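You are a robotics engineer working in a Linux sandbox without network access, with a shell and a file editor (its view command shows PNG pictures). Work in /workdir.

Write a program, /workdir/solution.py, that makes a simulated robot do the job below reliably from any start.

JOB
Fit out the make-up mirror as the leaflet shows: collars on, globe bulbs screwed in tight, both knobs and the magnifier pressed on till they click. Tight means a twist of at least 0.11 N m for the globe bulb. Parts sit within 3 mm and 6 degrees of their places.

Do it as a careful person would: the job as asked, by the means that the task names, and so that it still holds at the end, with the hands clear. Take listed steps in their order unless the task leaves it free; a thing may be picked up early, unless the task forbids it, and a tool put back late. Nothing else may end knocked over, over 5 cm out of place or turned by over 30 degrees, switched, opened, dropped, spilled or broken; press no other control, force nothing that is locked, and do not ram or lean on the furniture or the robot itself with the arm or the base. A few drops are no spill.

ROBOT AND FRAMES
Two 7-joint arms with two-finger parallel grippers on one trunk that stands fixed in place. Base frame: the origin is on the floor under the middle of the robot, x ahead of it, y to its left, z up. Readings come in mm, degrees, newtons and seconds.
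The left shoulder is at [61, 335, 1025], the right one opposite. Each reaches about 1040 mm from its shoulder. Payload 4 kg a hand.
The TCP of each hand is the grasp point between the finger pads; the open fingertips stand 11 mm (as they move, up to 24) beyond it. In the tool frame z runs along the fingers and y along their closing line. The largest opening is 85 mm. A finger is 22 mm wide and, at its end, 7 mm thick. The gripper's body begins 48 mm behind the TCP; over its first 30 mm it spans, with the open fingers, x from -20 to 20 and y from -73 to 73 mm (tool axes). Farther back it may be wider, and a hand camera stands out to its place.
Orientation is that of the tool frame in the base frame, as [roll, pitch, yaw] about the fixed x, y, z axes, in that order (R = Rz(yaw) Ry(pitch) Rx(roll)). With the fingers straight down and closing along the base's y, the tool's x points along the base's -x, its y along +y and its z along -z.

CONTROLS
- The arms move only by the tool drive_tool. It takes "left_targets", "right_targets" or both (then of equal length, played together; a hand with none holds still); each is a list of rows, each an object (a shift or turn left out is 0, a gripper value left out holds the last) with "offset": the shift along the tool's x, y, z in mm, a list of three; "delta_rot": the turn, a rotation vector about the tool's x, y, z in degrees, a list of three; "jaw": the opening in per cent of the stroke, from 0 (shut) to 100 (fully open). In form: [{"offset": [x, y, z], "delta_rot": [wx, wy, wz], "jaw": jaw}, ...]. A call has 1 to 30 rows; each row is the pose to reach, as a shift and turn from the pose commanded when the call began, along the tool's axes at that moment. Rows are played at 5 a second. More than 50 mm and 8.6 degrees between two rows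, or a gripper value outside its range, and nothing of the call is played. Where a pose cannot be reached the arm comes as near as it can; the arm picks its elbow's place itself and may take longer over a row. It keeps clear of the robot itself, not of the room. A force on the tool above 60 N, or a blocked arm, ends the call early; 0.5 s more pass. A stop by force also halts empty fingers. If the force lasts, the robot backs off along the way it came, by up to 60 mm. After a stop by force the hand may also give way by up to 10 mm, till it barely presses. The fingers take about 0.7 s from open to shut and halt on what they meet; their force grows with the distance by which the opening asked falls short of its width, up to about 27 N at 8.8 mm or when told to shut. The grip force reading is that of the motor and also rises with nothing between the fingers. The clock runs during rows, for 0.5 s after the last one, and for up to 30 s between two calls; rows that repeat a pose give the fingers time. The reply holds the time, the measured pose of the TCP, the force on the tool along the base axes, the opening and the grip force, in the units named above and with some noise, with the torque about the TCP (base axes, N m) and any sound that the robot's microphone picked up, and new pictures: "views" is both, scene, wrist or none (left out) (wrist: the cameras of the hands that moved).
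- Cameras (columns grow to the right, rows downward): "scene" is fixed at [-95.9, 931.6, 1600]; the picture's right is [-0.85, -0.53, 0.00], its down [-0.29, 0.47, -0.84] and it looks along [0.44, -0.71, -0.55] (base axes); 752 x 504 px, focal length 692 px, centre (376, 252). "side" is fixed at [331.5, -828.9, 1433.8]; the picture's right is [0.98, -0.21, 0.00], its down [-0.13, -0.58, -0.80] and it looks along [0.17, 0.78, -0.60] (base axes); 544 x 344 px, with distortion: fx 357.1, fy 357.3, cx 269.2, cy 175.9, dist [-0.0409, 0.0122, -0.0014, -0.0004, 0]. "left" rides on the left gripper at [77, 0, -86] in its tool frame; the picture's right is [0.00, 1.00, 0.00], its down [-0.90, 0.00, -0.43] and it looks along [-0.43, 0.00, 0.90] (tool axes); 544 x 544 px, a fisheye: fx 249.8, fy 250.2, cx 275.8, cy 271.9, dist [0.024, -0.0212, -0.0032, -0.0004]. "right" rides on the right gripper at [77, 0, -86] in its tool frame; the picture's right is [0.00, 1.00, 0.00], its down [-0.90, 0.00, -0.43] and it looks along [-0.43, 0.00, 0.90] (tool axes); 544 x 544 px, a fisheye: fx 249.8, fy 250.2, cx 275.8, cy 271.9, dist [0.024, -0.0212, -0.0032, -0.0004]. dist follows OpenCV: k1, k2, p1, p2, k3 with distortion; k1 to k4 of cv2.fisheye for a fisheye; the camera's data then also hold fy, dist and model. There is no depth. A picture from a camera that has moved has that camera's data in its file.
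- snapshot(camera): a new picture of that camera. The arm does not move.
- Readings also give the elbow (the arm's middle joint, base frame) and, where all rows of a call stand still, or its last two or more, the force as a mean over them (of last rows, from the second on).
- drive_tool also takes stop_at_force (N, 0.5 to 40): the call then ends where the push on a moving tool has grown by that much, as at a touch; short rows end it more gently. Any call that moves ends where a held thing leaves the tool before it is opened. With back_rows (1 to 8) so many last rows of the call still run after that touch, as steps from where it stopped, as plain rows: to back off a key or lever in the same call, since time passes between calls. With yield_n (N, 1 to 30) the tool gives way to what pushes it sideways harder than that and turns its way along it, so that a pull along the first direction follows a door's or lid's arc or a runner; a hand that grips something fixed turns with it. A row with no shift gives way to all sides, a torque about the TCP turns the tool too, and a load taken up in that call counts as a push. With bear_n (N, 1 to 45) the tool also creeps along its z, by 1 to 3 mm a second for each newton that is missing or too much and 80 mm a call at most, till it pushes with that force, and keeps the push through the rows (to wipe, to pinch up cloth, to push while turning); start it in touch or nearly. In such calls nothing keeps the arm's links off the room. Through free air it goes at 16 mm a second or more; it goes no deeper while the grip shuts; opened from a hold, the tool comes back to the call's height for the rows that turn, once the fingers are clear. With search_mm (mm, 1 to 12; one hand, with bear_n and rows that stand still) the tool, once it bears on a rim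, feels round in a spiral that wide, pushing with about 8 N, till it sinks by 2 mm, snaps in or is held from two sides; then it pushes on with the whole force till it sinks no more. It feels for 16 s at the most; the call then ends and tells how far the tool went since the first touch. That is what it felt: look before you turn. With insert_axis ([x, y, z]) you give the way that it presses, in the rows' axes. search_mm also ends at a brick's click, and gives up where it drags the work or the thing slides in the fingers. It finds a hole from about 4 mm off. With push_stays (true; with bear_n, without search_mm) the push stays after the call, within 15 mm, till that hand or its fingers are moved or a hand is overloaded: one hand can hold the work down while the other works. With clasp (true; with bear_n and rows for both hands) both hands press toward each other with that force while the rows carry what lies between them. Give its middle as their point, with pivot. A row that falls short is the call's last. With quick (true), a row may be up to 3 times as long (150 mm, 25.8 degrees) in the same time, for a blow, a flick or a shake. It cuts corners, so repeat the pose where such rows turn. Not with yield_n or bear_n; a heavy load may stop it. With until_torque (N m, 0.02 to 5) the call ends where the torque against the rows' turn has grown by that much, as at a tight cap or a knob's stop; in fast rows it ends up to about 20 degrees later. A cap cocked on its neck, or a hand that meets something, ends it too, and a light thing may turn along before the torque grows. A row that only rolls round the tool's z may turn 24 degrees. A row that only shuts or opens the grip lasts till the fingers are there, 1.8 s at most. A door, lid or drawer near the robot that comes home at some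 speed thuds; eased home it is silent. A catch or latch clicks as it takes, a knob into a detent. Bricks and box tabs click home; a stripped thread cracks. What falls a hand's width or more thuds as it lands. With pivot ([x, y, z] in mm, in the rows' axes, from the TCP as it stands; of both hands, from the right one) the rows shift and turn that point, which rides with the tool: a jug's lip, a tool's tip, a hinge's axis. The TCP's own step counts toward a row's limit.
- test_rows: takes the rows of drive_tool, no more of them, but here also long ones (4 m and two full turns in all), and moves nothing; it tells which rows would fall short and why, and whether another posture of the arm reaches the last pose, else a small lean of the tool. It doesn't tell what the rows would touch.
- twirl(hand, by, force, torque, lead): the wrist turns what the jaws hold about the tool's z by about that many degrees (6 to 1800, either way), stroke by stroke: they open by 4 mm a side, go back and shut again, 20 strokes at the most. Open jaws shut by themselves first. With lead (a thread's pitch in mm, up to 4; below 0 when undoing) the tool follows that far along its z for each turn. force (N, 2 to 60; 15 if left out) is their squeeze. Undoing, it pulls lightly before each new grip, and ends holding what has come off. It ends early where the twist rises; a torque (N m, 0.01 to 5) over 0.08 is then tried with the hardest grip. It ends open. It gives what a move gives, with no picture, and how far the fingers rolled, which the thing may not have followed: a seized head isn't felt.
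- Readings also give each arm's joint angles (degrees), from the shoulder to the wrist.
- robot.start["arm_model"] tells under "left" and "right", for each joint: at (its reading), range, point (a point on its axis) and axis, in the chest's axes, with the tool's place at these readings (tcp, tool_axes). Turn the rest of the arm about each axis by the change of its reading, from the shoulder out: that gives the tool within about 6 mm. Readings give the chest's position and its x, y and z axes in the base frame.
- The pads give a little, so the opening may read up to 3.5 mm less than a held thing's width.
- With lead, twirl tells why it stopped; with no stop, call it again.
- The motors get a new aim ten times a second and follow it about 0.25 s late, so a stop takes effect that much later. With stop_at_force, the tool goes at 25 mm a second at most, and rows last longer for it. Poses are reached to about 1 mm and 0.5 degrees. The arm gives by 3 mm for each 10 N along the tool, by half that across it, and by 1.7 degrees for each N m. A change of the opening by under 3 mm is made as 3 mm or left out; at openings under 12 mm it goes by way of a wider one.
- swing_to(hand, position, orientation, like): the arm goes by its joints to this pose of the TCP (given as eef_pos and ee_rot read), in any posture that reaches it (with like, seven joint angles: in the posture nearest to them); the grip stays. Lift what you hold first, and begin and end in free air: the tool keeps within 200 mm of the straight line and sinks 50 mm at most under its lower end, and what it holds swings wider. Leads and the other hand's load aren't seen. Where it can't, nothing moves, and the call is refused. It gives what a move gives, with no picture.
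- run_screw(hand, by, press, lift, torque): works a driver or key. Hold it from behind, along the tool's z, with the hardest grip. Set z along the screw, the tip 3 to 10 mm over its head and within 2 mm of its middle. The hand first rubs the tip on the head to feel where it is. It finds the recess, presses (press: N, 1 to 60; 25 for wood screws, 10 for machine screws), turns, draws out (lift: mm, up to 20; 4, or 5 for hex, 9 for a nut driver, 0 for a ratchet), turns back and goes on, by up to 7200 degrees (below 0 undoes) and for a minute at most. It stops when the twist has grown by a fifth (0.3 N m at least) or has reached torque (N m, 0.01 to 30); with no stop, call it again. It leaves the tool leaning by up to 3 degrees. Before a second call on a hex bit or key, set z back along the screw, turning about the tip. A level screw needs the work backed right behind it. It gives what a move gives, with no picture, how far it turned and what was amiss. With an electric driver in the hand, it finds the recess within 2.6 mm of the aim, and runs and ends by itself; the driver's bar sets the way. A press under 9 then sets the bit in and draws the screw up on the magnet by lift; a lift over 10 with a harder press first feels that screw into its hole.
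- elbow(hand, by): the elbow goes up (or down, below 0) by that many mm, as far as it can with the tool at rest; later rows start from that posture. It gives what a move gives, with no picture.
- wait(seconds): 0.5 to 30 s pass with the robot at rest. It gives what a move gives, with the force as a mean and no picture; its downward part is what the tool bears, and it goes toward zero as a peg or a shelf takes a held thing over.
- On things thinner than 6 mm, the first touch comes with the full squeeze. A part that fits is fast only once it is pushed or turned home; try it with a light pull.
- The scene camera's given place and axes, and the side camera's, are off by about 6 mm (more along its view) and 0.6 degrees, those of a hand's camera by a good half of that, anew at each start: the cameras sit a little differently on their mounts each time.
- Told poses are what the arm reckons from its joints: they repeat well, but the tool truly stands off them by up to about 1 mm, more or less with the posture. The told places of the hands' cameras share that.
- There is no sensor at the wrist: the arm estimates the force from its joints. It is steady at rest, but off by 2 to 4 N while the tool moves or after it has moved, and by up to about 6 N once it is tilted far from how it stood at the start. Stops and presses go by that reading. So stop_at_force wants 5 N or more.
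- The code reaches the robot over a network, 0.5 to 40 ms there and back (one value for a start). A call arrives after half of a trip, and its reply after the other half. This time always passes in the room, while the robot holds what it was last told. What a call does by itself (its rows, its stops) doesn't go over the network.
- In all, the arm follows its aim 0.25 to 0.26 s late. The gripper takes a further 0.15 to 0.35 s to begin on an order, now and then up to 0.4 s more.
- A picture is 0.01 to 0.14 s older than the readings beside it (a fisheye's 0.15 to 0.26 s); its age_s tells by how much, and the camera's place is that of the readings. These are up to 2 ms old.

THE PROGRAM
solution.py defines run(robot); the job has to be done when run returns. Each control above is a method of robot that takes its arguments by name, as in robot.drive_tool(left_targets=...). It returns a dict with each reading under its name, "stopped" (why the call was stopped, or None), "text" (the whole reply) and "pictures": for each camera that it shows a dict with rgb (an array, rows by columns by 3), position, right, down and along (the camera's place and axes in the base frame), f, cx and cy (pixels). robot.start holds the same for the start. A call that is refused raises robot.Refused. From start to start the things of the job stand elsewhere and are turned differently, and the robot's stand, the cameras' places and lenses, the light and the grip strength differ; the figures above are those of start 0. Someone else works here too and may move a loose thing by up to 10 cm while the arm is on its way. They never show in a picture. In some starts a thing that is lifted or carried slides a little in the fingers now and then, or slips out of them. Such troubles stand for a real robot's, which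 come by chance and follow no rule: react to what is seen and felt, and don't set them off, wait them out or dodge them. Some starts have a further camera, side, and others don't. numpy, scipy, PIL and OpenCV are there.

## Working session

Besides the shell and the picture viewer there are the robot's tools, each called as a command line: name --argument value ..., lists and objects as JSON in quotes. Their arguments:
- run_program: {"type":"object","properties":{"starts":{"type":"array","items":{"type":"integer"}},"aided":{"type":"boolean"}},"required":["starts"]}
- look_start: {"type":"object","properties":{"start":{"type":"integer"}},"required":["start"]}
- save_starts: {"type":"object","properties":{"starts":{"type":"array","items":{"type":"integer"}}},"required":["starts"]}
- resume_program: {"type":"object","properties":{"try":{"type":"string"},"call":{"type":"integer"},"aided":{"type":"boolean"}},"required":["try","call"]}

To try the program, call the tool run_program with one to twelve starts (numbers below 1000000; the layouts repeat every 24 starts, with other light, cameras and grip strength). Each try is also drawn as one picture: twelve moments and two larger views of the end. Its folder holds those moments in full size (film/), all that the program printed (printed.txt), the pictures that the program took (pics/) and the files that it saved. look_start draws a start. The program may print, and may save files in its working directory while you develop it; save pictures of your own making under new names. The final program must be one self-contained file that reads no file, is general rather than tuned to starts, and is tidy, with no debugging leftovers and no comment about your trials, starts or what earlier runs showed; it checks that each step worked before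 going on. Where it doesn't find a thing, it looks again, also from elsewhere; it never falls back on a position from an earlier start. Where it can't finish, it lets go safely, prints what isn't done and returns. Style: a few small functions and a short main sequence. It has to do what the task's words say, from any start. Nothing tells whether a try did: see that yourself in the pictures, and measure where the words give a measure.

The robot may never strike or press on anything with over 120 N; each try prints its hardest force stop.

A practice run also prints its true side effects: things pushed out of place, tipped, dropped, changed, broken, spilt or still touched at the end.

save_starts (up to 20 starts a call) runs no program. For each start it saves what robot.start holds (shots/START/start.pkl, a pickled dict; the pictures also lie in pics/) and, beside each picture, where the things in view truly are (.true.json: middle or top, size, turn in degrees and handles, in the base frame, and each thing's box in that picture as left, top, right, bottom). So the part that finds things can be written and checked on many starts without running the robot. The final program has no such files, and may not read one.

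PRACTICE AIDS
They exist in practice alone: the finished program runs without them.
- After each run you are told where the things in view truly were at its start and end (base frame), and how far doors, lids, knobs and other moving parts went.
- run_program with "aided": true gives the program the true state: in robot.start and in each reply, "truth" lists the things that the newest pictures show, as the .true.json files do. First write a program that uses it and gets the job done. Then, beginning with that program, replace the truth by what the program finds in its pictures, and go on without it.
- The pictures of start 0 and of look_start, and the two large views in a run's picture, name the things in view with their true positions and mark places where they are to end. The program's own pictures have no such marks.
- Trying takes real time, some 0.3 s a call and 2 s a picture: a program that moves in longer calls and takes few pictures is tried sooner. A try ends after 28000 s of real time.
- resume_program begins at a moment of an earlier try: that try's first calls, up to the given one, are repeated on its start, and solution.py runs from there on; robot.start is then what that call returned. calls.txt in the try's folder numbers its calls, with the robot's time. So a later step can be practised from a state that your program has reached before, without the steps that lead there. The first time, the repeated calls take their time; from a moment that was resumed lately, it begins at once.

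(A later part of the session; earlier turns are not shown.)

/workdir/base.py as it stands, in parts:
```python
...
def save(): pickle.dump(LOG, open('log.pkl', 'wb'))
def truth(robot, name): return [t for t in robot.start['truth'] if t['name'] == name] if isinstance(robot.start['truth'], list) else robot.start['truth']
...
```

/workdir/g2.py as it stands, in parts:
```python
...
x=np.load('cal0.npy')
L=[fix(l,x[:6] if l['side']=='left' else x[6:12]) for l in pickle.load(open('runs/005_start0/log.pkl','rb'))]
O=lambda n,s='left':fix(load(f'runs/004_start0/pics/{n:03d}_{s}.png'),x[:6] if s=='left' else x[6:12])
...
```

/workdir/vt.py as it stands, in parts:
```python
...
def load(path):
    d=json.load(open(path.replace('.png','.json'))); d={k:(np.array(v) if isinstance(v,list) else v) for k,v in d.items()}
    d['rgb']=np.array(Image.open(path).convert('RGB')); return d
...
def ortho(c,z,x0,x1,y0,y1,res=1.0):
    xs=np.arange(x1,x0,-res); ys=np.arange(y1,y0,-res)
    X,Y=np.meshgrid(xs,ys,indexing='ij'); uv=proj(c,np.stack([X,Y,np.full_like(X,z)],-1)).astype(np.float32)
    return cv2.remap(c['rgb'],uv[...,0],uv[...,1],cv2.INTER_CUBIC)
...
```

View /workdir/v/a.png

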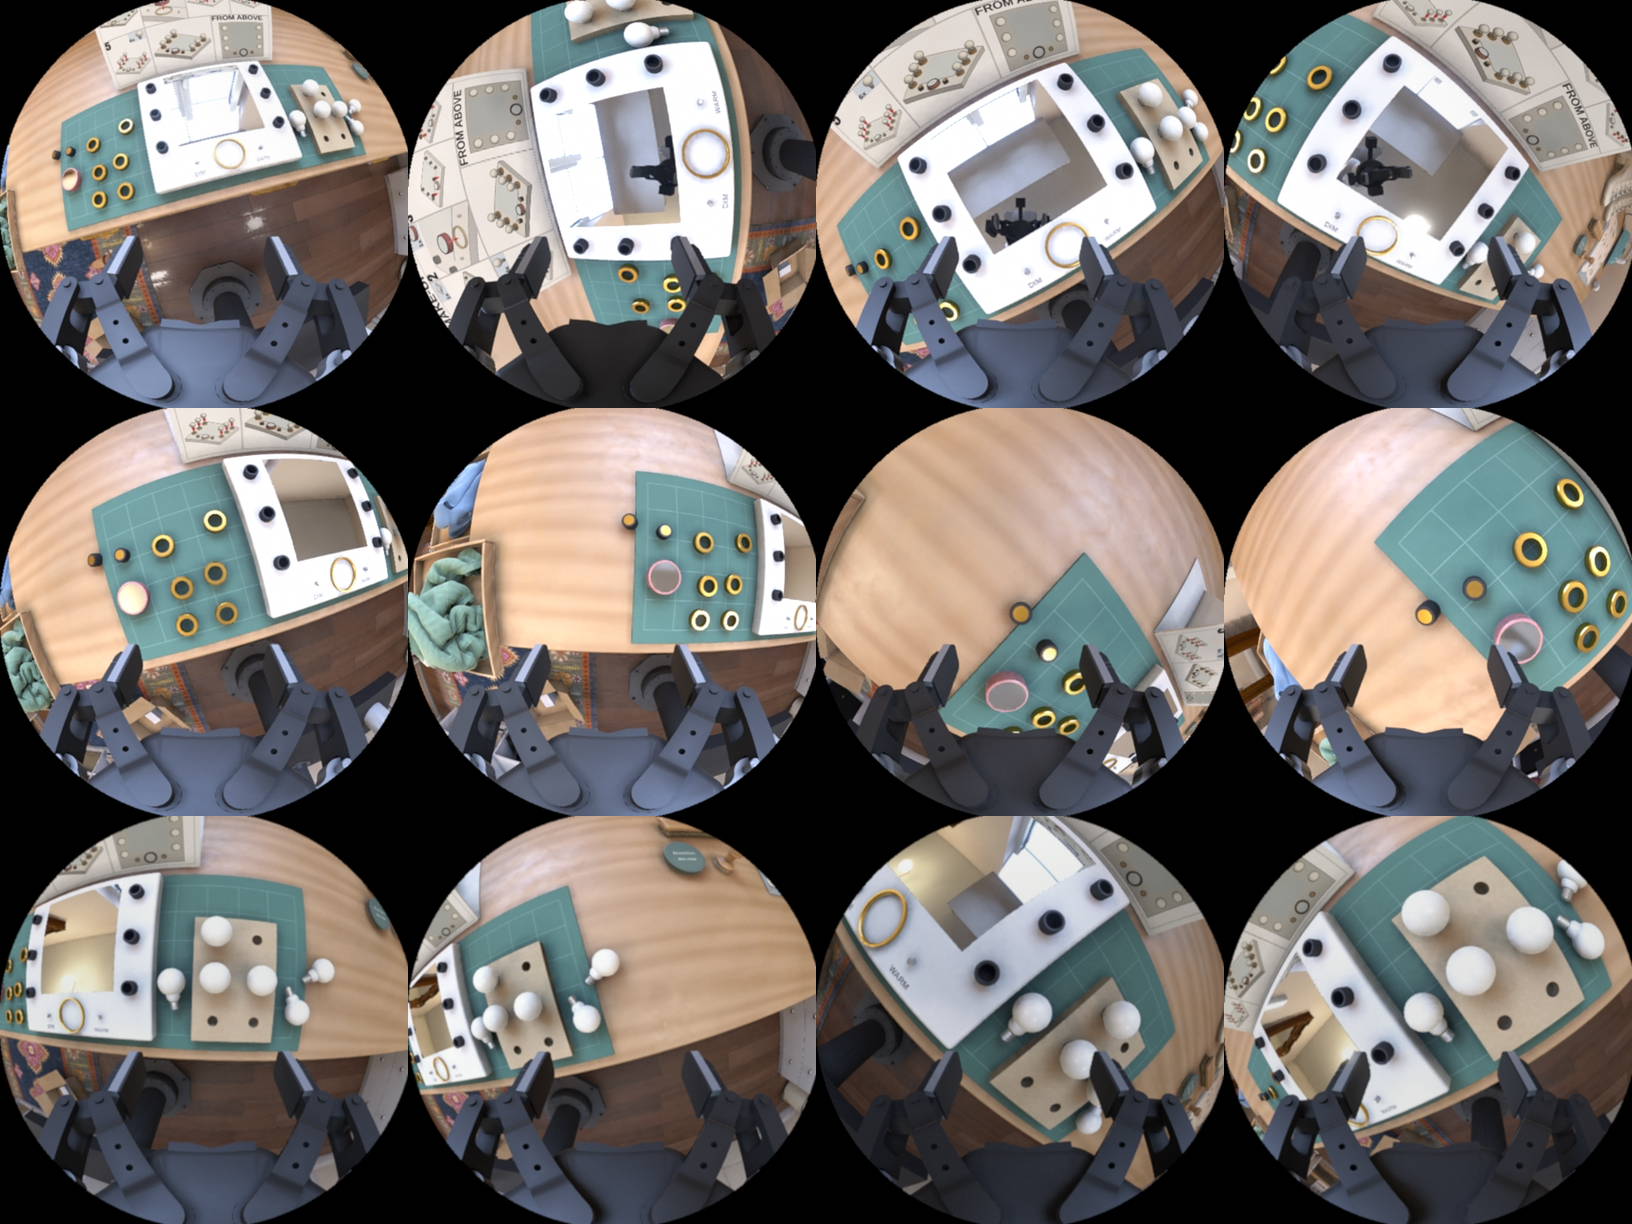

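run_program --starts '[2,3,4,5,7,8,9,10,11,14,18,20]' --aided true

```text
start 2: the program ran to its end; ended at 88 s after 52 calls; force stops 0; side effects: none; picture: runs/011_start2/film.png
truly, at the start (base frame, mm): make-up mirror middle [673.0, -74.0, 827.0], turned -90.0 degrees; brass collar middle [562.0, 141.0, 811.0], turned -90.0 degrees; brass collar middle [562.0, 206.0, 811.0], turned -90.0 degrees; brass collar middle [627.0, 141.0, 811.0], turned -90.0 degrees; brass collar middle [627.0, 206.0, 811.0], turned -90.0 degrees; brass collar middle [692.0, 141.0, 811.0], turned -90.0 degrees; brass collar middle [692.0, 206.0, 811.0], turned -90.0 degrees; globe bulb middle [571.0, -313.0, 841.0], turned -90.0 degrees; globe bulb middle [633.0, -313.0, 841.0], turned -90.0 degrees; globe bulb middle [695.0, -313.0, 841.0], turned -90.0 degrees; globe bulb middle [530.0, -423.0, 820.0], turned 166.0 degrees; globe bulb middle [654.0, -452.0, 822.0], turned 23.0 degrees; globe bulb middle [695.0, -375.0, 841.0], turned -90.0 degrees; dimmer knob middle [626.0, 326.0, 812.0], turned -81.0 degrees; dimmer knob middle [708.0, 290.0, 814.0], turned 43.0 degrees; spot magnifier middle [629.0, 276.0, 815.0], turned -90.0 degrees
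truly, at the end (base frame, mm): make-up mirror middle [673.0, -74.0, 827.0], turned -90.0 degrees; brass collar middle [562.0, 141.0, 811.0], turned -90.0 degrees; brass collar middle [562.0, 206.0, 811.0], turned -90.0 degrees; brass collar middle [627.0, 141.0, 811.0], turned -90.0 degrees; brass collar middle [627.0, 206.0, 811.0], turned -90.0 degrees; brass collar middle [692.0, 141.0, 811.0], turned -90.0 degrees; brass collar middle [692.0, 206.0, 811.0], turned -90.0 degrees; globe bulb middle [571.0, -313.0, 841.0], turned -90.0 degrees; globe bulb middle [633.0, -313.0, 841.0], turned -90.0 degrees; globe bulb middle [695.0, -313.0, 841.0], turned -90.0 degrees; globe bulb middle [530.0, -423.0, 820.0], turned 166.0 degrees; globe bulb middle [654.0, -452.0, 822.0], turned 23.0 degrees; globe bulb middle [695.0, -375.0, 841.0], turned -90.0 degrees; dimmer knob middle [626.0, 326.0, 812.0], turned -81.0 degrees; dimmer knob middle [708.0, 290.0, 814.0], turned 43.0 degrees; spot magnifier middle [629.0, 276.0, 815.0], turned -90.0 degrees

start 3: the program ran to its end; ended at 95 s after 56 calls; force stops 0; side effects: none; picture: runs/011_start3/film.png
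truly, at the start (base frame, mm): make-up mirror middle [725.0, -80.0, 827.0], turned -90.0 degrees; brass collar middle [615.0, 135.0, 811.0], turned -90.0 degrees; brass collar middle [615.0, 200.0, 811.0], turned -90.0 degrees; brass collar middle [680.0, 135.0, 811.0], turned -90.0 degrees; brass collar middle [680.0, 200.0, 811.0], turned -90.0 degrees; brass collar middle [782.0, 119.0, 811.0], turned -16.0 degrees; brass collar middle [745.0, 200.0, 811.0], turned -90.0 degrees; globe bulb middle [623.0, -319.0, 841.0], turned -90.0 degrees; globe bulb middle [685.0, -319.0, 841.0], turned -90.0 degrees; globe bulb middle [764.0, -271.0, 821.0], turned 31.0 degrees; globe bulb middle [607.0, -526.0, 817.0], turned -120.0 degrees; globe bulb middle [685.0, -381.0, 841.0], turned -90.0 degrees; globe bulb middle [754.0, -466.0, 822.0], turned -66.0 degrees; dimmer knob middle [564.0, 216.0, 812.0], turned -109.0 degrees; dimmer knob middle [754.0, 253.0, 814.0], turned 0.0 degrees; spot magnifier middle [654.0, 293.0, 815.0], turned 74.0 degrees
truly, at the end (base frame, mm): make-up mirror middle [725.0, -80.0, 827.0], turned -90.0 degrees; brass collar middle [615.0, 135.0, 811.0], turned -90.0 degrees; brass collar middle [615.0, 200.0, 811.0], turned -90.0 degrees; brass collar middle [680.0, 135.0, 811.0], turned -90.0 degrees; brass collar middle [680.0, 200.0, 811.0], turned -90.0 degrees; brass collar middle [782.0, 119.0, 811.0], turned -16.0 degrees; brass collar middle [745.0, 200.0, 811.0], turned -90.0 degrees; globe bulb middle [623.0, -319.0, 841.0], turned -90.0 degrees; globe bulb middle [685.0, -319.0, 841.0], turned -90.0 degrees; globe bulb middle [764.0, -271.0, 821.0], turned 31.0 degrees; globe bulb middle [607.0, -526.0, 817.0], turned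 -120.0 degrees; globe bulb middle [685.0, -381.0, 841.0], turned -90.0 degrees; globe bulb middle [754.0, -466.0, 822.0], turned -66.0 degrees; dimmer knob middle [564.0, 216.0, 812.0], turned -109.0 degrees; dimmer knob middle [754.0, 253.0, 814.0], turned 0.0 degrees; spot magnifier middle [654.0, 293.0, 815.0], turned 74.0 degrees

start 4: the program ran to its end; ended at 94 s after 56 calls; force stops 0; side effects: none; picture: runs/011_start4/film.png
truly, at the start (base frame, mm): make-up mirror middle [725.0, 20.0, 827.0], turned -90.0 degrees; brass collar middle [615.0, 235.0, 811.0], turned -90.0 degrees; brass collar middle [615.0, 300.0, 811.0], turned -90.0 degrees; brass collar middle [680.0, 235.0, 811.0], turned -90.0 degrees; brass collar middle [680.0, 300.0, 811.0], turned -90.0 degrees; brass collar middle [735.0, 259.0, 811.0], turned 86.0 degrees; brass collar middle [754.0, 419.0, 811.0], turned 45.0 degrees; globe bulb middle [623.0, -219.0, 841.0], turned -90.0 degrees; globe bulb middle [685.0, -219.0, 841.0], turned -90.0 degrees; globe bulb middle [747.0, -219.0, 841.0], turned -90.0 degrees; globe bulb middle [623.0, -281.0, 841.0], turned -90.0 degrees; globe bulb middle [690.0, -347.0, 821.0], turned 134.0 degrees; globe bulb middle [619.0, -360.0, 821.0], turned 156.0 degrees; dimmer knob middle [561.0, 288.0, 811.0], turned -98.0 degrees; dimmer knob middle [758.0, 350.0, 814.0], turned 39.0 degrees; spot magnifier middle [664.0, 419.0, 814.0], turned -74.0 degrees
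truly, at the end (base frame, mm): make-up mirror middle [725.0, 20.0, 827.0], turned -90.0 degrees; brass collar middle [615.0, 235.0, 811.0], turned -90.0 degrees; brass collar middle [615.0, 300.0, 811.0], turned -90.0 degrees; brass collar middle [680.0, 235.0, 811.0], turned -90.0 degrees; brass collar middle [680.0, 300.0, 811.0], turned -90.0 degrees; brass collar middle [735.0, 259.0, 811.0], turned 86.0 degrees; brass collar middle [754.0, 419.0, 811.0], turned 45.0 degrees; globe bulb middle [623.0, -219.0, 841.0], turned -90.0 degrees; globe bulb middle [685.0, -219.0, 841.0], turned -90.0 degrees; globe bulb middle [747.0, -219.0, 841.0], turned -90.0 degrees; globe bulb middle [623.0, -281.0, 841.0], turned -90.0 degrees; globe bulb middle [690.0, -347.0, 821.0], turned 134.0 degrees; globe bulb middle [619.0, -360.0, 821.0], turned 156.0 degrees; dimmer knob middle [561.0, 288.0, 811.0], turned -98.0 degrees; dimmer knob middle [758.0, 350.0, 814.0], turned 39.0 degrees; spot magnifier middle [664.0, 419.0, 814.0], turned -74.0 degrees

start 5: the program ran to its end; ended at 95 s after 56 calls; force stops 0; side effects: none; picture: runs/011_start5/film.png
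truly, at the start (base frame, mm): make-up mirror middle [675.0, -30.0, 827.0], turned -90.0 degrees; brass collar middle [565.0, 185.0, 811.0], turned -90.0 degrees; brass collar middle [565.0, 250.0, 811.0], turned -90.0 degrees; brass collar middle [622.0, 195.0, 811.0], turned -170.0 degrees; brass collar middle [630.0, 250.0, 811.0], turned -90.0 degrees; brass collar middle [730.0, 225.0, 811.0], turned -176.0 degrees; brass collar middle [633.0, 368.0, 811.0], turned 126.0 degrees; globe bulb middle [573.0, -269.0, 841.0], turned -90.0 degrees; globe bulb middle [635.0, -269.0, 841.0], turned -90.0 degrees; globe bulb middle [708.0, -222.0, 827.0], turned 22.0 degrees; globe bulb middle [721.0, -409.0, 822.0], turned 148.0 degrees; globe bulb middle [579.0, -468.0, 817.0], turned -20.0 degrees; globe bulb middle [697.0, -331.0, 841.0], turned -90.0 degrees; dimmer knob middle [539.0, 298.0, 814.0], turned 134.0 degrees; dimmer knob middle [740.0, 270.0, 814.0], turned -9.0 degrees; spot magnifier middle [720.0, 341.0, 815.0], turned -167.0 degrees
truly, at the end (base frame, mm): make-up mirror middle [675.0, -30.0, 827.0], turned -90.0 degrees; brass collar middle [565.0, 185.0, 811.0], turned -90.0 degrees; brass collar middle [565.0, 250.0, 811.0], turned -90.0 degrees; brass collar middle [622.0, 195.0, 811.0], turned -170.0 degrees; brass collar middle [630.0, 250.0, 811.0], turned -90.0 degrees; brass collar middle [730.0, 225.0, 811.0], turned -176.0 degrees; brass collar middle [633.0, 368.0, 811.0], turned 126.0 degrees; globe bulb middle [573.0, -269.0, 841.0], turned -90.0 degrees; globe bulb middle [635.0, -269.0, 841.0], turned -90.0 degrees; globe bulb middle [708.0, -222.0, 827.0], turned 22.0 degrees; globe bulb middle [721.0, -409.0, 822.0],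 turned 148.0 degrees; globe bulb middle [579.0, -468.0, 817.0], turned -20.0 degrees; globe bulb middle [697.0, -331.0, 841.0], turned -90.0 degrees; dimmer knob middle [539.0, 298.0, 814.0], turned 134.0 degrees; dimmer knob middle [740.0, 270.0, 814.0], turned -9.0 degrees; spot magnifier middle [720.0, 341.0, 815.0], turned -167.0 degrees

start 7: the program ran to its end; ended at 94 s after 56 calls; force stops 0; side effects: none; picture: runs/011_start7/film.png
truly, at the start (base frame, mm): make-up mirror middle [725.0, 20.0, 827.0], turned -90.0 degrees; brass collar middle [615.0, 235.0, 811.0], turned -90.0 degrees; brass collar middle [615.0, 300.0, 811.0], turned -90.0 degrees; brass collar middle [687.0, 217.0, 811.0], turned 171.0 degrees; brass collar middle [680.0, 300.0, 811.0], turned -90.0 degrees; brass collar middle [745.0, 235.0, 811.0], turned -90.0 degrees; brass collar middle [745.0, 300.0, 811.0], turned -90.0 degrees; globe bulb middle [620.0, -168.0, 826.0], turned 86.0 degrees; globe bulb middle [685.0, -219.0, 841.0], turned -90.0 degrees; globe bulb middle [747.0, -219.0, 841.0], turned -90.0 degrees; globe bulb middle [623.0, -281.0, 841.0], turned -90.0 degrees; globe bulb middle [715.0, -358.0, 822.0], turned -31.0 degrees; globe bulb middle [607.0, -356.0, 822.0], turned 138.0 degrees; dimmer knob middle [608.0, 420.0, 812.0], turned -16.0 degrees; dimmer knob middle [783.0, 398.0, 814.0], turned -53.0 degrees; spot magnifier middle [682.0, 370.0, 815.0], turned -90.0 degrees
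truly, at the end (base frame, mm): make-up mirror middle [725.0, 20.0, 827.0], turned -90.0 degrees; brass collar middle [615.0, 235.0, 811.0], turned -90.0 degrees; brass collar middle [615.0, 300.0, 811.0], turned -90.0 degrees; brass collar middle [687.0, 217.0, 811.0], turned 171.0 degrees; brass collar middle [680.0, 300.0, 811.0], turned -90.0 degrees; brass collar middle [745.0, 235.0, 811.0], turned -90.0 degrees; brass collar middle [745.0, 300.0, 811.0], turned -90.0 degrees; globe bulb middle [620.0, -168.0, 826.0], turned 86.0 degrees; globe bulb middle [685.0, -219.0, 841.0], turned -90.0 degrees; globe bulb middle [747.0, -219.0, 841.0], turned -90.0 degrees; globe bulb middle [623.0, -281.0, 841.0], turned -90.0 degrees; globe bulb middle [715.0, -358.0, 822.0], turned -31.0 degrees; globe bulb middle [607.0, -356.0, 822.0], turned 138.0 degrees; dimmer knob middle [608.0, 420.0, 812.0], turned -16.0 degrees; dimmer knob middle [783.0, 398.0, 814.0], turned -53.0 degrees; spot magnifier middle [682.0, 370.0, 815.0], turned -90.0 degrees

start 8: the program ran to its end; ended at 97 s after 56 calls; force stops 0; side effects: none; picture: runs/011_start8/film.png
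truly, at the start (base frame, mm): make-up mirror middle [625.0, -30.0, 827.0], turned -90.0 degrees; brass collar middle [554.0, 194.0, 811.0], turned 179.0 degrees; brass collar middle [515.0, 250.0, 811.0], turned -90.0 degrees; brass collar middle [614.0, 181.0, 811.0], turned 156.0 degrees; brass collar middle [580.0, 250.0, 811.0], turned -90.0 degrees; brass collar middle [671.0, 198.0, 811.0], turned 5.0 degrees; brass collar middle [657.0, 303.0, 811.0], turned 30.0 degrees; globe bulb middle [500.0, -202.0, 821.0], turned 94.0 degrees; globe bulb middle [585.0, -269.0, 841.0], turned -90.0 degrees; globe bulb middle [647.0, -269.0, 841.0], turned -90.0 degrees; globe bulb middle [495.0, -388.0, 825.0], turned -58.0 degrees; globe bulb middle [564.0, -391.0, 822.0], turned -135.0 degrees; globe bulb middle [715.0, -316.0, 822.0], turned 25.0 degrees; dimmer knob middle [507.0, 305.0, 814.0], turned -9.0 degrees; dimmer knob middle [691.0, 360.0, 814.0], turned 54.0 degrees; spot magnifier middle [573.0, 332.0, 815.0], turned 155.0 degrees
truly, at the end (base frame, mm): make-up mirror middle [625.0, -30.0, 827.0], turned -90.0 degrees; brass collar middle [554.0, 194.0, 811.0], turned 179.0 degrees; brass collar middle [515.0, 250.0, 811.0], turned -90.0 degrees; brass collar middle [614.0, 181.0, 811.0], turned 156.0 degrees; brass collar middle [580.0, 250.0, 811.0], turned -90.0 degrees; brass collar middle [671.0, 198.0, 811.0], turned 5.0 degrees; brass collar middle [657.0, 303.0, 811.0], turned 30.0 degrees; globe bulb middle [500.0, -202.0, 821.0], turned 94.0 degrees; globe bulb middle [585.0, -269.0, 841.0], turned -90.0 degrees; globe bulb middle [647.0, -269.0, 841.0], turned -90.0 degrees; globe bulb middle [495.0, -388.0, 825.0], turned -58.0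 degrees; globe bulb middle [564.0, -391.0, 822.0], turned -135.0 degrees; globe bulb middle [715.0, -316.0, 822.0], turned 25.0 degrees; dimmer knob middle [507.0, 305.0, 814.0], turned -9.0 degrees; dimmer knob middle [691.0, 360.0, 814.0], turned 54.0 degrees; spot magnifier middle [573.0, 332.0, 815.0], turned 155.0 degrees

start 9: the program ran to its end; ended at 100 s after 60 calls; force stops 0; side effects: none; picture: runs/011_start9/film.png
truly, at the start (base frame, mm): make-up mirror middle [625.0, 70.0, 827.0], turned -90.0 degrees; brass collar middle [515.0, 285.0, 811.0], turned -90.0 degrees; brass collar middle [512.0, 364.0, 811.0], turned 165.0 degrees; brass collar middle [579.0, 307.0, 811.0], turned 148.0 degrees; brass collar middle [652.0, 472.0, 810.0], turned 42.0 degrees; brass collar middle [682.0, 270.0, 811.0], turned -54.0 degrees; brass collar middle [654.0, 357.0, 811.0], turned 167.0 degrees; globe bulb middle [487.0, -124.0, 821.0], turned -175.0 degrees; globe bulb middle [585.0, -169.0, 841.0], turned -90.0 degrees; globe bulb middle [654.0, -120.0, 826.0], turned 90.0 degrees; globe bulb middle [577.0, -303.0, 822.0], turned -75.0 degrees; globe bulb middle [585.0, -231.0, 841.0], turned -90.0 degrees; globe bulb middle [706.0, -297.0, 822.0], turned -39.0 degrees; dimmer knob middle [477.0, 419.0, 814.0], turned -114.0 degrees; dimmer knob middle [655.0, 420.0, 814.0], turned -90.0 degrees; spot magnifier middle [582.0, 420.0, 815.0], turned -90.0 degrees
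truly, at the end (base frame, mm): make-up mirror middle [625.0, 70.0, 827.0], turned -90.0 degrees; brass collar middle [515.0, 285.0, 811.0], turned -90.0 degrees; brass collar middle [512.0, 364.0, 811.0], turned 165.0 degrees; brass collar middle [579.0, 307.0, 811.0], turned 148.0 degrees; brass collar middle [652.0, 472.0, 810.0], turned 42.0 degrees; brass collar middle [682.0, 270.0, 811.0], turned -54.0 degrees; brass collar middle [654.0, 357.0, 811.0], turned 167.0 degrees; globe bulb middle [487.0, -124.0, 821.0], turned -175.0 degrees; globe bulb middle [585.0, -169.0, 841.0], turned -90.0 degrees; globe bulb middle [654.0, -120.0, 826.0], turned 90.0 degrees; globe bulb middle [577.0, -303.0, 822.0], turned -75.0 degrees; globe bulb middle [585.0, -231.0, 841.0], turned -90.0 degrees; globe bulb middle [706.0, -297.0, 822.0], turned -39.0 degrees; dimmer knob middle [477.0, 419.0, 814.0], turned -114.0 degrees; dimmer knob middle [655.0, 420.0, 814.0], turned -90.0 degrees; spot magnifier middle [582.0, 420.0, 815.0], turned -90.0 degrees

start 10: the program ran to its end; ended at 101 s after 60 calls; force stops 0; side effects: none; picture: runs/011_start10/film.png
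truly, at the start (base frame, mm): make-up mirror middle [675.0, -80.0, 827.0], turned -90.0 degrees; brass collar middle [565.0, 135.0, 811.0], turned -90.0 degrees; brass collar middle [565.0, 200.0, 811.0], turned -90.0 degrees; brass collar middle [630.0, 135.0, 811.0], turned -90.0 degrees; brass collar middle [630.0, 200.0, 811.0], turned -90.0 degrees; brass collar middle [695.0, 135.0, 811.0], turned -90.0 degrees; brass collar middle [695.0, 200.0, 811.0], turned -90.0 degrees; globe bulb middle [573.0, -319.0, 841.0], turned -90.0 degrees; globe bulb middle [638.0, -271.0, 826.0], turned 96.0 degrees; globe bulb middle [703.0, -271.0, 826.0], turned 122.0 degrees; globe bulb middle [622.0, -426.0, 826.0], turned -82.0 degrees; globe bulb middle [560.0, -458.0, 822.0], turned 29.0 degrees; globe bulb middle [684.0, -494.0, 817.0], turned -120.0 degrees; dimmer knob middle [532.0, 324.0, 812.0], turned -39.0 degrees; dimmer knob middle [727.0, 311.0, 814.0], turned -54.0 degrees; spot magnifier middle [632.0, 270.0, 815.0], turned -90.0 degrees
truly, at the end (base frame, mm): make-up mirror middle [675.0, -80.0, 827.0], turned -90.0 degrees; brass collar middle [565.0, 135.0, 811.0], turned -90.0 degrees; brass collar middle [565.0, 200.0, 811.0], turned -90.0 degrees; brass collar middle [630.0, 135.0, 811.0], turned -90.0 degrees; brass collar middle [630.0, 200.0, 811.0], turned -90.0 degrees; brass collar middle [695.0, 135.0, 811.0], turned -90.0 degrees; brass collar middle [695.0, 200.0, 811.0], turned -90.0 degrees; globe bulb middle [573.0, -319.0, 841.0], turned -90.0 degrees; globe bulb middle [638.0, -271.0, 826.0], turned 96.0 degrees; globe bulb middle [703.0, -271.0, 826.0], turned 122.0 degrees; globe bulb middle [622.0, -426.0, 826.0], turned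 -82.0 degrees; globe bulb middle [560.0, -458.0, 822.0], turned 29.0 degrees; globe bulb middle [684.0, -494.0, 817.0], turned -120.0 degrees; dimmer knob middle [532.0, 324.0, 812.0], turned -39.0 degrees; dimmer knob middle [727.0, 311.0, 814.0], turned -54.0 degrees; spot magnifier middle [632.0, 270.0, 815.0], turned -90.0 degrees

start 11: the program ran to its end; ended at 75 s after 44 calls; force stops 0; side effects: none; picture: runs/011_start11/film.png
truly, at the start (base frame, mm): make-up mirror middle [675.0, -80.0, 827.0], turned -90.0 degrees; brass collar middle [565.0, 135.0, 811.0], turned -90.0 degrees; brass collar middle [565.0, 200.0, 811.0], turned -90.0 degrees; brass collar middle [630.0, 135.0, 811.0], turned -90.0 degrees; brass collar middle [639.0, 235.0, 811.0], turned 57.0 degrees; brass collar middle [693.0, 109.0, 811.0], turned -23.0 degrees; brass collar middle [715.0, 190.0, 811.0], turned 158.0 degrees; globe bulb middle [573.0, -319.0, 841.0], turned -90.0 degrees; globe bulb middle [635.0, -319.0, 841.0], turned -90.0 degrees; globe bulb middle [697.0, -319.0, 841.0], turned -90.0 degrees; globe bulb middle [652.0, -476.0, 819.0], turned -88.0 degrees; globe bulb middle [635.0, -381.0, 841.0], turned -90.0 degrees; globe bulb middle [562.0, -420.0, 837.0], turned -131.0 degrees; dimmer knob middle [551.0, 282.0, 814.0], turned -176.0 degrees; dimmer knob middle [715.0, 309.0, 814.0], turned 101.0 degrees; spot magnifier middle [627.0, 305.0, 815.0], turned 170.0 degrees
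truly, at the end (base frame, mm): make-up mirror middle [675.0, -80.0, 827.0], turned -90.0 degrees; brass collar middle [565.0, 135.0, 811.0], turned -90.0 degrees; brass collar middle [565.0, 200.0, 811.0], turned -90.0 degrees; brass collar middle [630.0, 135.0, 811.0], turned -90.0 degrees; brass collar middle [639.0, 235.0, 811.0], turned 57.0 degrees; brass collar middle [693.0, 109.0, 811.0], turned -23.0 degrees; brass collar middle [715.0, 190.0, 811.0], turned 158.0 degrees; globe bulb middle [573.0, -319.0, 841.0], turned -90.0 degrees; globe bulb middle [635.0, -319.0, 841.0], turned -90.0 degrees; globe bulb middle [697.0, -319.0, 841.0], turned -90.0 degrees; globe bulb middle [652.0, -476.0, 819.0], turned -88.0 degrees; globe bulb middle [635.0, -381.0, 841.0], turned -90.0 degrees; globe bulb middle [562.0, -420.0, 837.0], turned -131.0 degrees; dimmer knob middle [551.0, 282.0, 814.0], turned -176.0 degrees; dimmer knob middle [715.0, 309.0, 814.0], turned 101.0 degrees; spot magnifier middle [627.0, 305.0, 815.0], turned 170.0 degrees

start 14: the program ran to its end; ended at 103 s after 60 calls; force stops 0; side effects: none; picture: runs/011_start14/film.png
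truly, at the start (base frame, mm): make-up mirror middle [725.0, -80.0, 827.0], turned -90.0 degrees; brass collar middle [615.0, 135.0, 811.0], turned -90.0 degrees; brass collar middle [615.0, 200.0, 811.0], turned -90.0 degrees; brass collar middle [682.0, 111.0, 811.0], turned 149.0 degrees; brass collar middle [781.0, 262.0, 811.0], turned -3.0 degrees; brass collar middle [772.0, 109.0, 811.0], turned -47.0 degrees; brass collar middle [745.0, 200.0, 811.0], turned -90.0 degrees; globe bulb middle [623.0, -319.0, 841.0], turned -90.0 degrees; globe bulb middle [685.0, -319.0, 841.0], turned -90.0 degrees; globe bulb middle [737.0, -270.0, 827.0], turned 152.0 degrees; globe bulb middle [680.0, -496.0, 828.0], turned -102.0 degrees; globe bulb middle [685.0, -381.0, 841.0], turned -90.0 degrees; globe bulb middle [606.0, -446.0, 822.0], turned -69.0 degrees; dimmer knob middle [623.0, 326.0, 811.0], turned -139.0 degrees; dimmer knob middle [750.0, 321.0, 812.0], turned -134.0 degrees; spot magnifier middle [714.0, 260.0, 815.0], turned 6.0 degrees
truly, at the end (base frame, mm): make-up mirror middle [725.0, -80.0, 827.0], turned -90.0 degrees; brass collar middle [615.0, 135.0, 811.0], turned -90.0 degrees; brass collar middle [615.0, 200.0, 811.0], turned -90.0 degrees; brass collar middle [682.0, 111.0, 811.0], turned 149.0 degrees; brass collar middle [781.0, 262.0, 811.0], turned -3.0 degrees; brass collar middle [772.0, 109.0, 811.0], turned -47.0 degrees; brass collar middle [745.0, 200.0, 811.0], turned -90.0 degrees; globe bulb middle [623.0, -319.0, 841.0], turned -90.0 degrees; globe bulb middle [685.0, -319.0, 841.0], turned -90.0 degrees; globe bulb middle [737.0, -270.0, 827.0], turned 152.0 degrees; globe bulb middle [680.0, -496.0, 828.0], turned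 -102.0 degrees; globe bulb middle [685.0, -381.0, 841.0], turned -90.0 degrees; globe bulb middle [606.0, -446.0, 822.0], turned -69.0 degrees; dimmer knob middle [623.0, 326.0, 811.0], turned -139.0 degrees; dimmer knob middle [750.0, 321.0, 812.0], turned -134.0 degrees; spot magnifier middle [714.0, 260.0, 815.0], turned 6.0 degrees

start 18: the program ran to its end; ended at 94 s after 56 calls; force stops 0; side effects: none; picture: runs/011_start18/film.png
truly, at the start (base frame, mm): make-up mirror middle [675.0, -30.0, 827.0], turned -90.0 degrees; brass collar middle [567.0, 309.0, 811.0], turned -152.0 degrees; brass collar middle [565.0, 250.0, 811.0], turned -90.0 degrees; brass collar middle [630.0, 185.0, 811.0], turned -90.0 degrees; brass collar middle [630.0, 250.0, 811.0], turned -90.0 degrees; brass collar middle [695.0, 185.0, 811.0], turned -90.0 degrees; brass collar middle [724.0, 247.0, 811.0], turned 171.0 degrees; globe bulb middle [573.0, -269.0, 841.0], turned -90.0 degrees; globe bulb middle [635.0, -269.0, 841.0], turned -90.0 degrees; globe bulb middle [697.0, -269.0, 841.0], turned -90.0 degrees; globe bulb middle [724.0, -424.0, 819.0], turned -97.0 degrees; globe bulb middle [571.0, -439.0, 827.0], turned -80.0 degrees; globe bulb middle [622.0, -385.0, 821.0], turned -136.0 degrees; dimmer knob middle [511.0, 330.0, 811.0], turned -163.0 degrees; dimmer knob middle [706.0, 298.0, 814.0], turned -163.0 degrees; spot magnifier middle [652.0, 345.0, 815.0], turned 91.0 degrees
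truly, at the end (base frame, mm): make-up mirror middle [675.0, -30.0, 827.0], turned -90.0 degrees; brass collar middle [567.0, 309.0, 811.0], turned -152.0 degrees; brass collar middle [565.0, 250.0, 811.0], turned -90.0 degrees; brass collar middle [630.0, 185.0, 811.0], turned -90.0 degrees; brass collar middle [630.0, 250.0, 811.0], turned -90.0 degrees; brass collar middle [695.0, 185.0, 811.0], turned -90.0 degrees; brass collar middle [724.0, 247.0, 811.0], turned 171.0 degrees; globe bulb middle [573.0, -269.0, 841.0], turned -90.0 degrees; globe bulb middle [635.0, -269.0, 841.0], turned -90.0 degrees; globe bulb middle [697.0, -269.0, 841.0], turned -90.0 degrees; globe bulb middle [724.0, -424.0, 819.0], turned -97.0 degrees; globe bulb middle [571.0, -439.0, 827.0], turned -80.0 degrees; globe bulb middle [622.0, -385.0, 821.0], turned -136.0 degrees; dimmer knob middle [511.0, 330.0, 811.0], turned -163.0 degrees; dimmer knob middle [706.0, 298.0, 814.0], turned -163.0 degrees; spot magnifier middle [652.0, 345.0, 815.0], turned 91.0 degrees

start 20: the program ran to its end; ended at 101 s after 60 calls; force stops 0; side effects: none; picture: runs/011_start20/film.png
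truly, at the start (base frame, mm): make-up mirror middle [725.0, -30.0, 827.0], turned -90.0 degrees; brass collar middle [615.0, 185.0, 811.0], turned -90.0 degrees; brass collar middle [615.0, 250.0, 811.0], turned -90.0 degrees; brass collar middle [680.0, 185.0, 811.0], turned -90.0 degrees; brass collar middle [680.0, 250.0, 811.0], turned -90.0 degrees; brass collar middle [745.0, 185.0, 811.0], turned -90.0 degrees; brass collar middle [775.0, 263.0, 811.0], turned -171.0 degrees; globe bulb middle [623.0, -269.0, 841.0], turned -90.0 degrees; globe bulb middle [676.0, -220.0, 826.0], turned 103.0 degrees; globe bulb middle [747.0, -269.0, 841.0], turned -90.0 degrees; globe bulb middle [600.0, -379.0, 826.0], turned -47.0 degrees; globe bulb middle [707.0, -450.0, 817.0], turned -164.0 degrees; globe bulb middle [756.0, -390.0, 822.0], turned -177.0 degrees; dimmer knob middle [752.0, 374.0, 812.0], turned -97.0 degrees; dimmer knob middle [719.0, 326.0, 814.0], turned -10.0 degrees; spot magnifier middle [659.0, 370.0, 814.0], turned -6.0 degrees
truly, at the end (base frame, mm): make-up mirror middle [725.0, -30.0, 827.0], turned -90.0 degrees; brass collar middle [615.0, 185.0, 811.0], turned -90.0 degrees; brass collar middle [615.0, 250.0, 811.0], turned -90.0 degrees; brass collar middle [680.0, 185.0, 811.0], turned -90.0 degrees; brass collar middle [680.0, 250.0, 811.0], turned -90.0 degrees; brass collar middle [745.0, 185.0, 811.0], turned -90.0 degrees; brass collar middle [775.0, 263.0, 811.0], turned -171.0 degrees; globe bulb middle [623.0, -269.0, 841.0], turned -90.0 degrees; globe bulb middle [676.0, -220.0, 826.0], turned 103.0 degrees; globe bulb middle [747.0, -269.0, 841.0], turned -90.0 degrees; globe bulb middle [600.0, -379.0, 826.0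], turned -47.0 degrees; globe bulb middle [707.0, -450.0, 817.0], turned -164.0 degrees; globe bulb middle [756.0, -390.0, 822.0], turned -177.0 degrees; dimmer knob middle [752.0, 374.0, 812.0], turned -97.0 degrees; dimmer knob middle [719.0, 326.0, 814.0], turned -10.0 degrees; spot magnifier middle [659.0, 370.0, 814.0], turned -6.0 degrees
```

```bash
cd /workdir; grep -h refused runs/011_*/out.txt; cat > g3.py <<'E'
from geo import *
import glob
from PIL import Image
ims=[]
for d in sorted(glob.glob('runs/01[01]_*')):
    L=pickle.load(open(d+'/log.pkl','rb')); T=pickle.load(open(d+'/truth.pkl','rb'))
    m=[t for t in T if 'mirror' in t['name']][0]['centre']
    s=[l for l in L if l['tag']=='survey']
    a=ortho(s[1],815,m[0]-190,m[0]+110,m[1]+130,m[1]+450,1.15); b=ortho(s[4],825,m[0]-190,m[0]+110,m[1]-480,m[1]-130,1.15)
    im=np.hstack([a,b]); cv2.putText(im,d.split('start')[1],(5,20),0,.6,(255,0,0),2); ims.append(im)
ims+=[ims[0]*0]*(15-len(ims))
Image.fromarray(np.vstack([np.hstack(ims[i*3:i*3+3]) for i in range(5)])).save('v/a.png')
E
python3 g3.py
```

```text
(no output)
```

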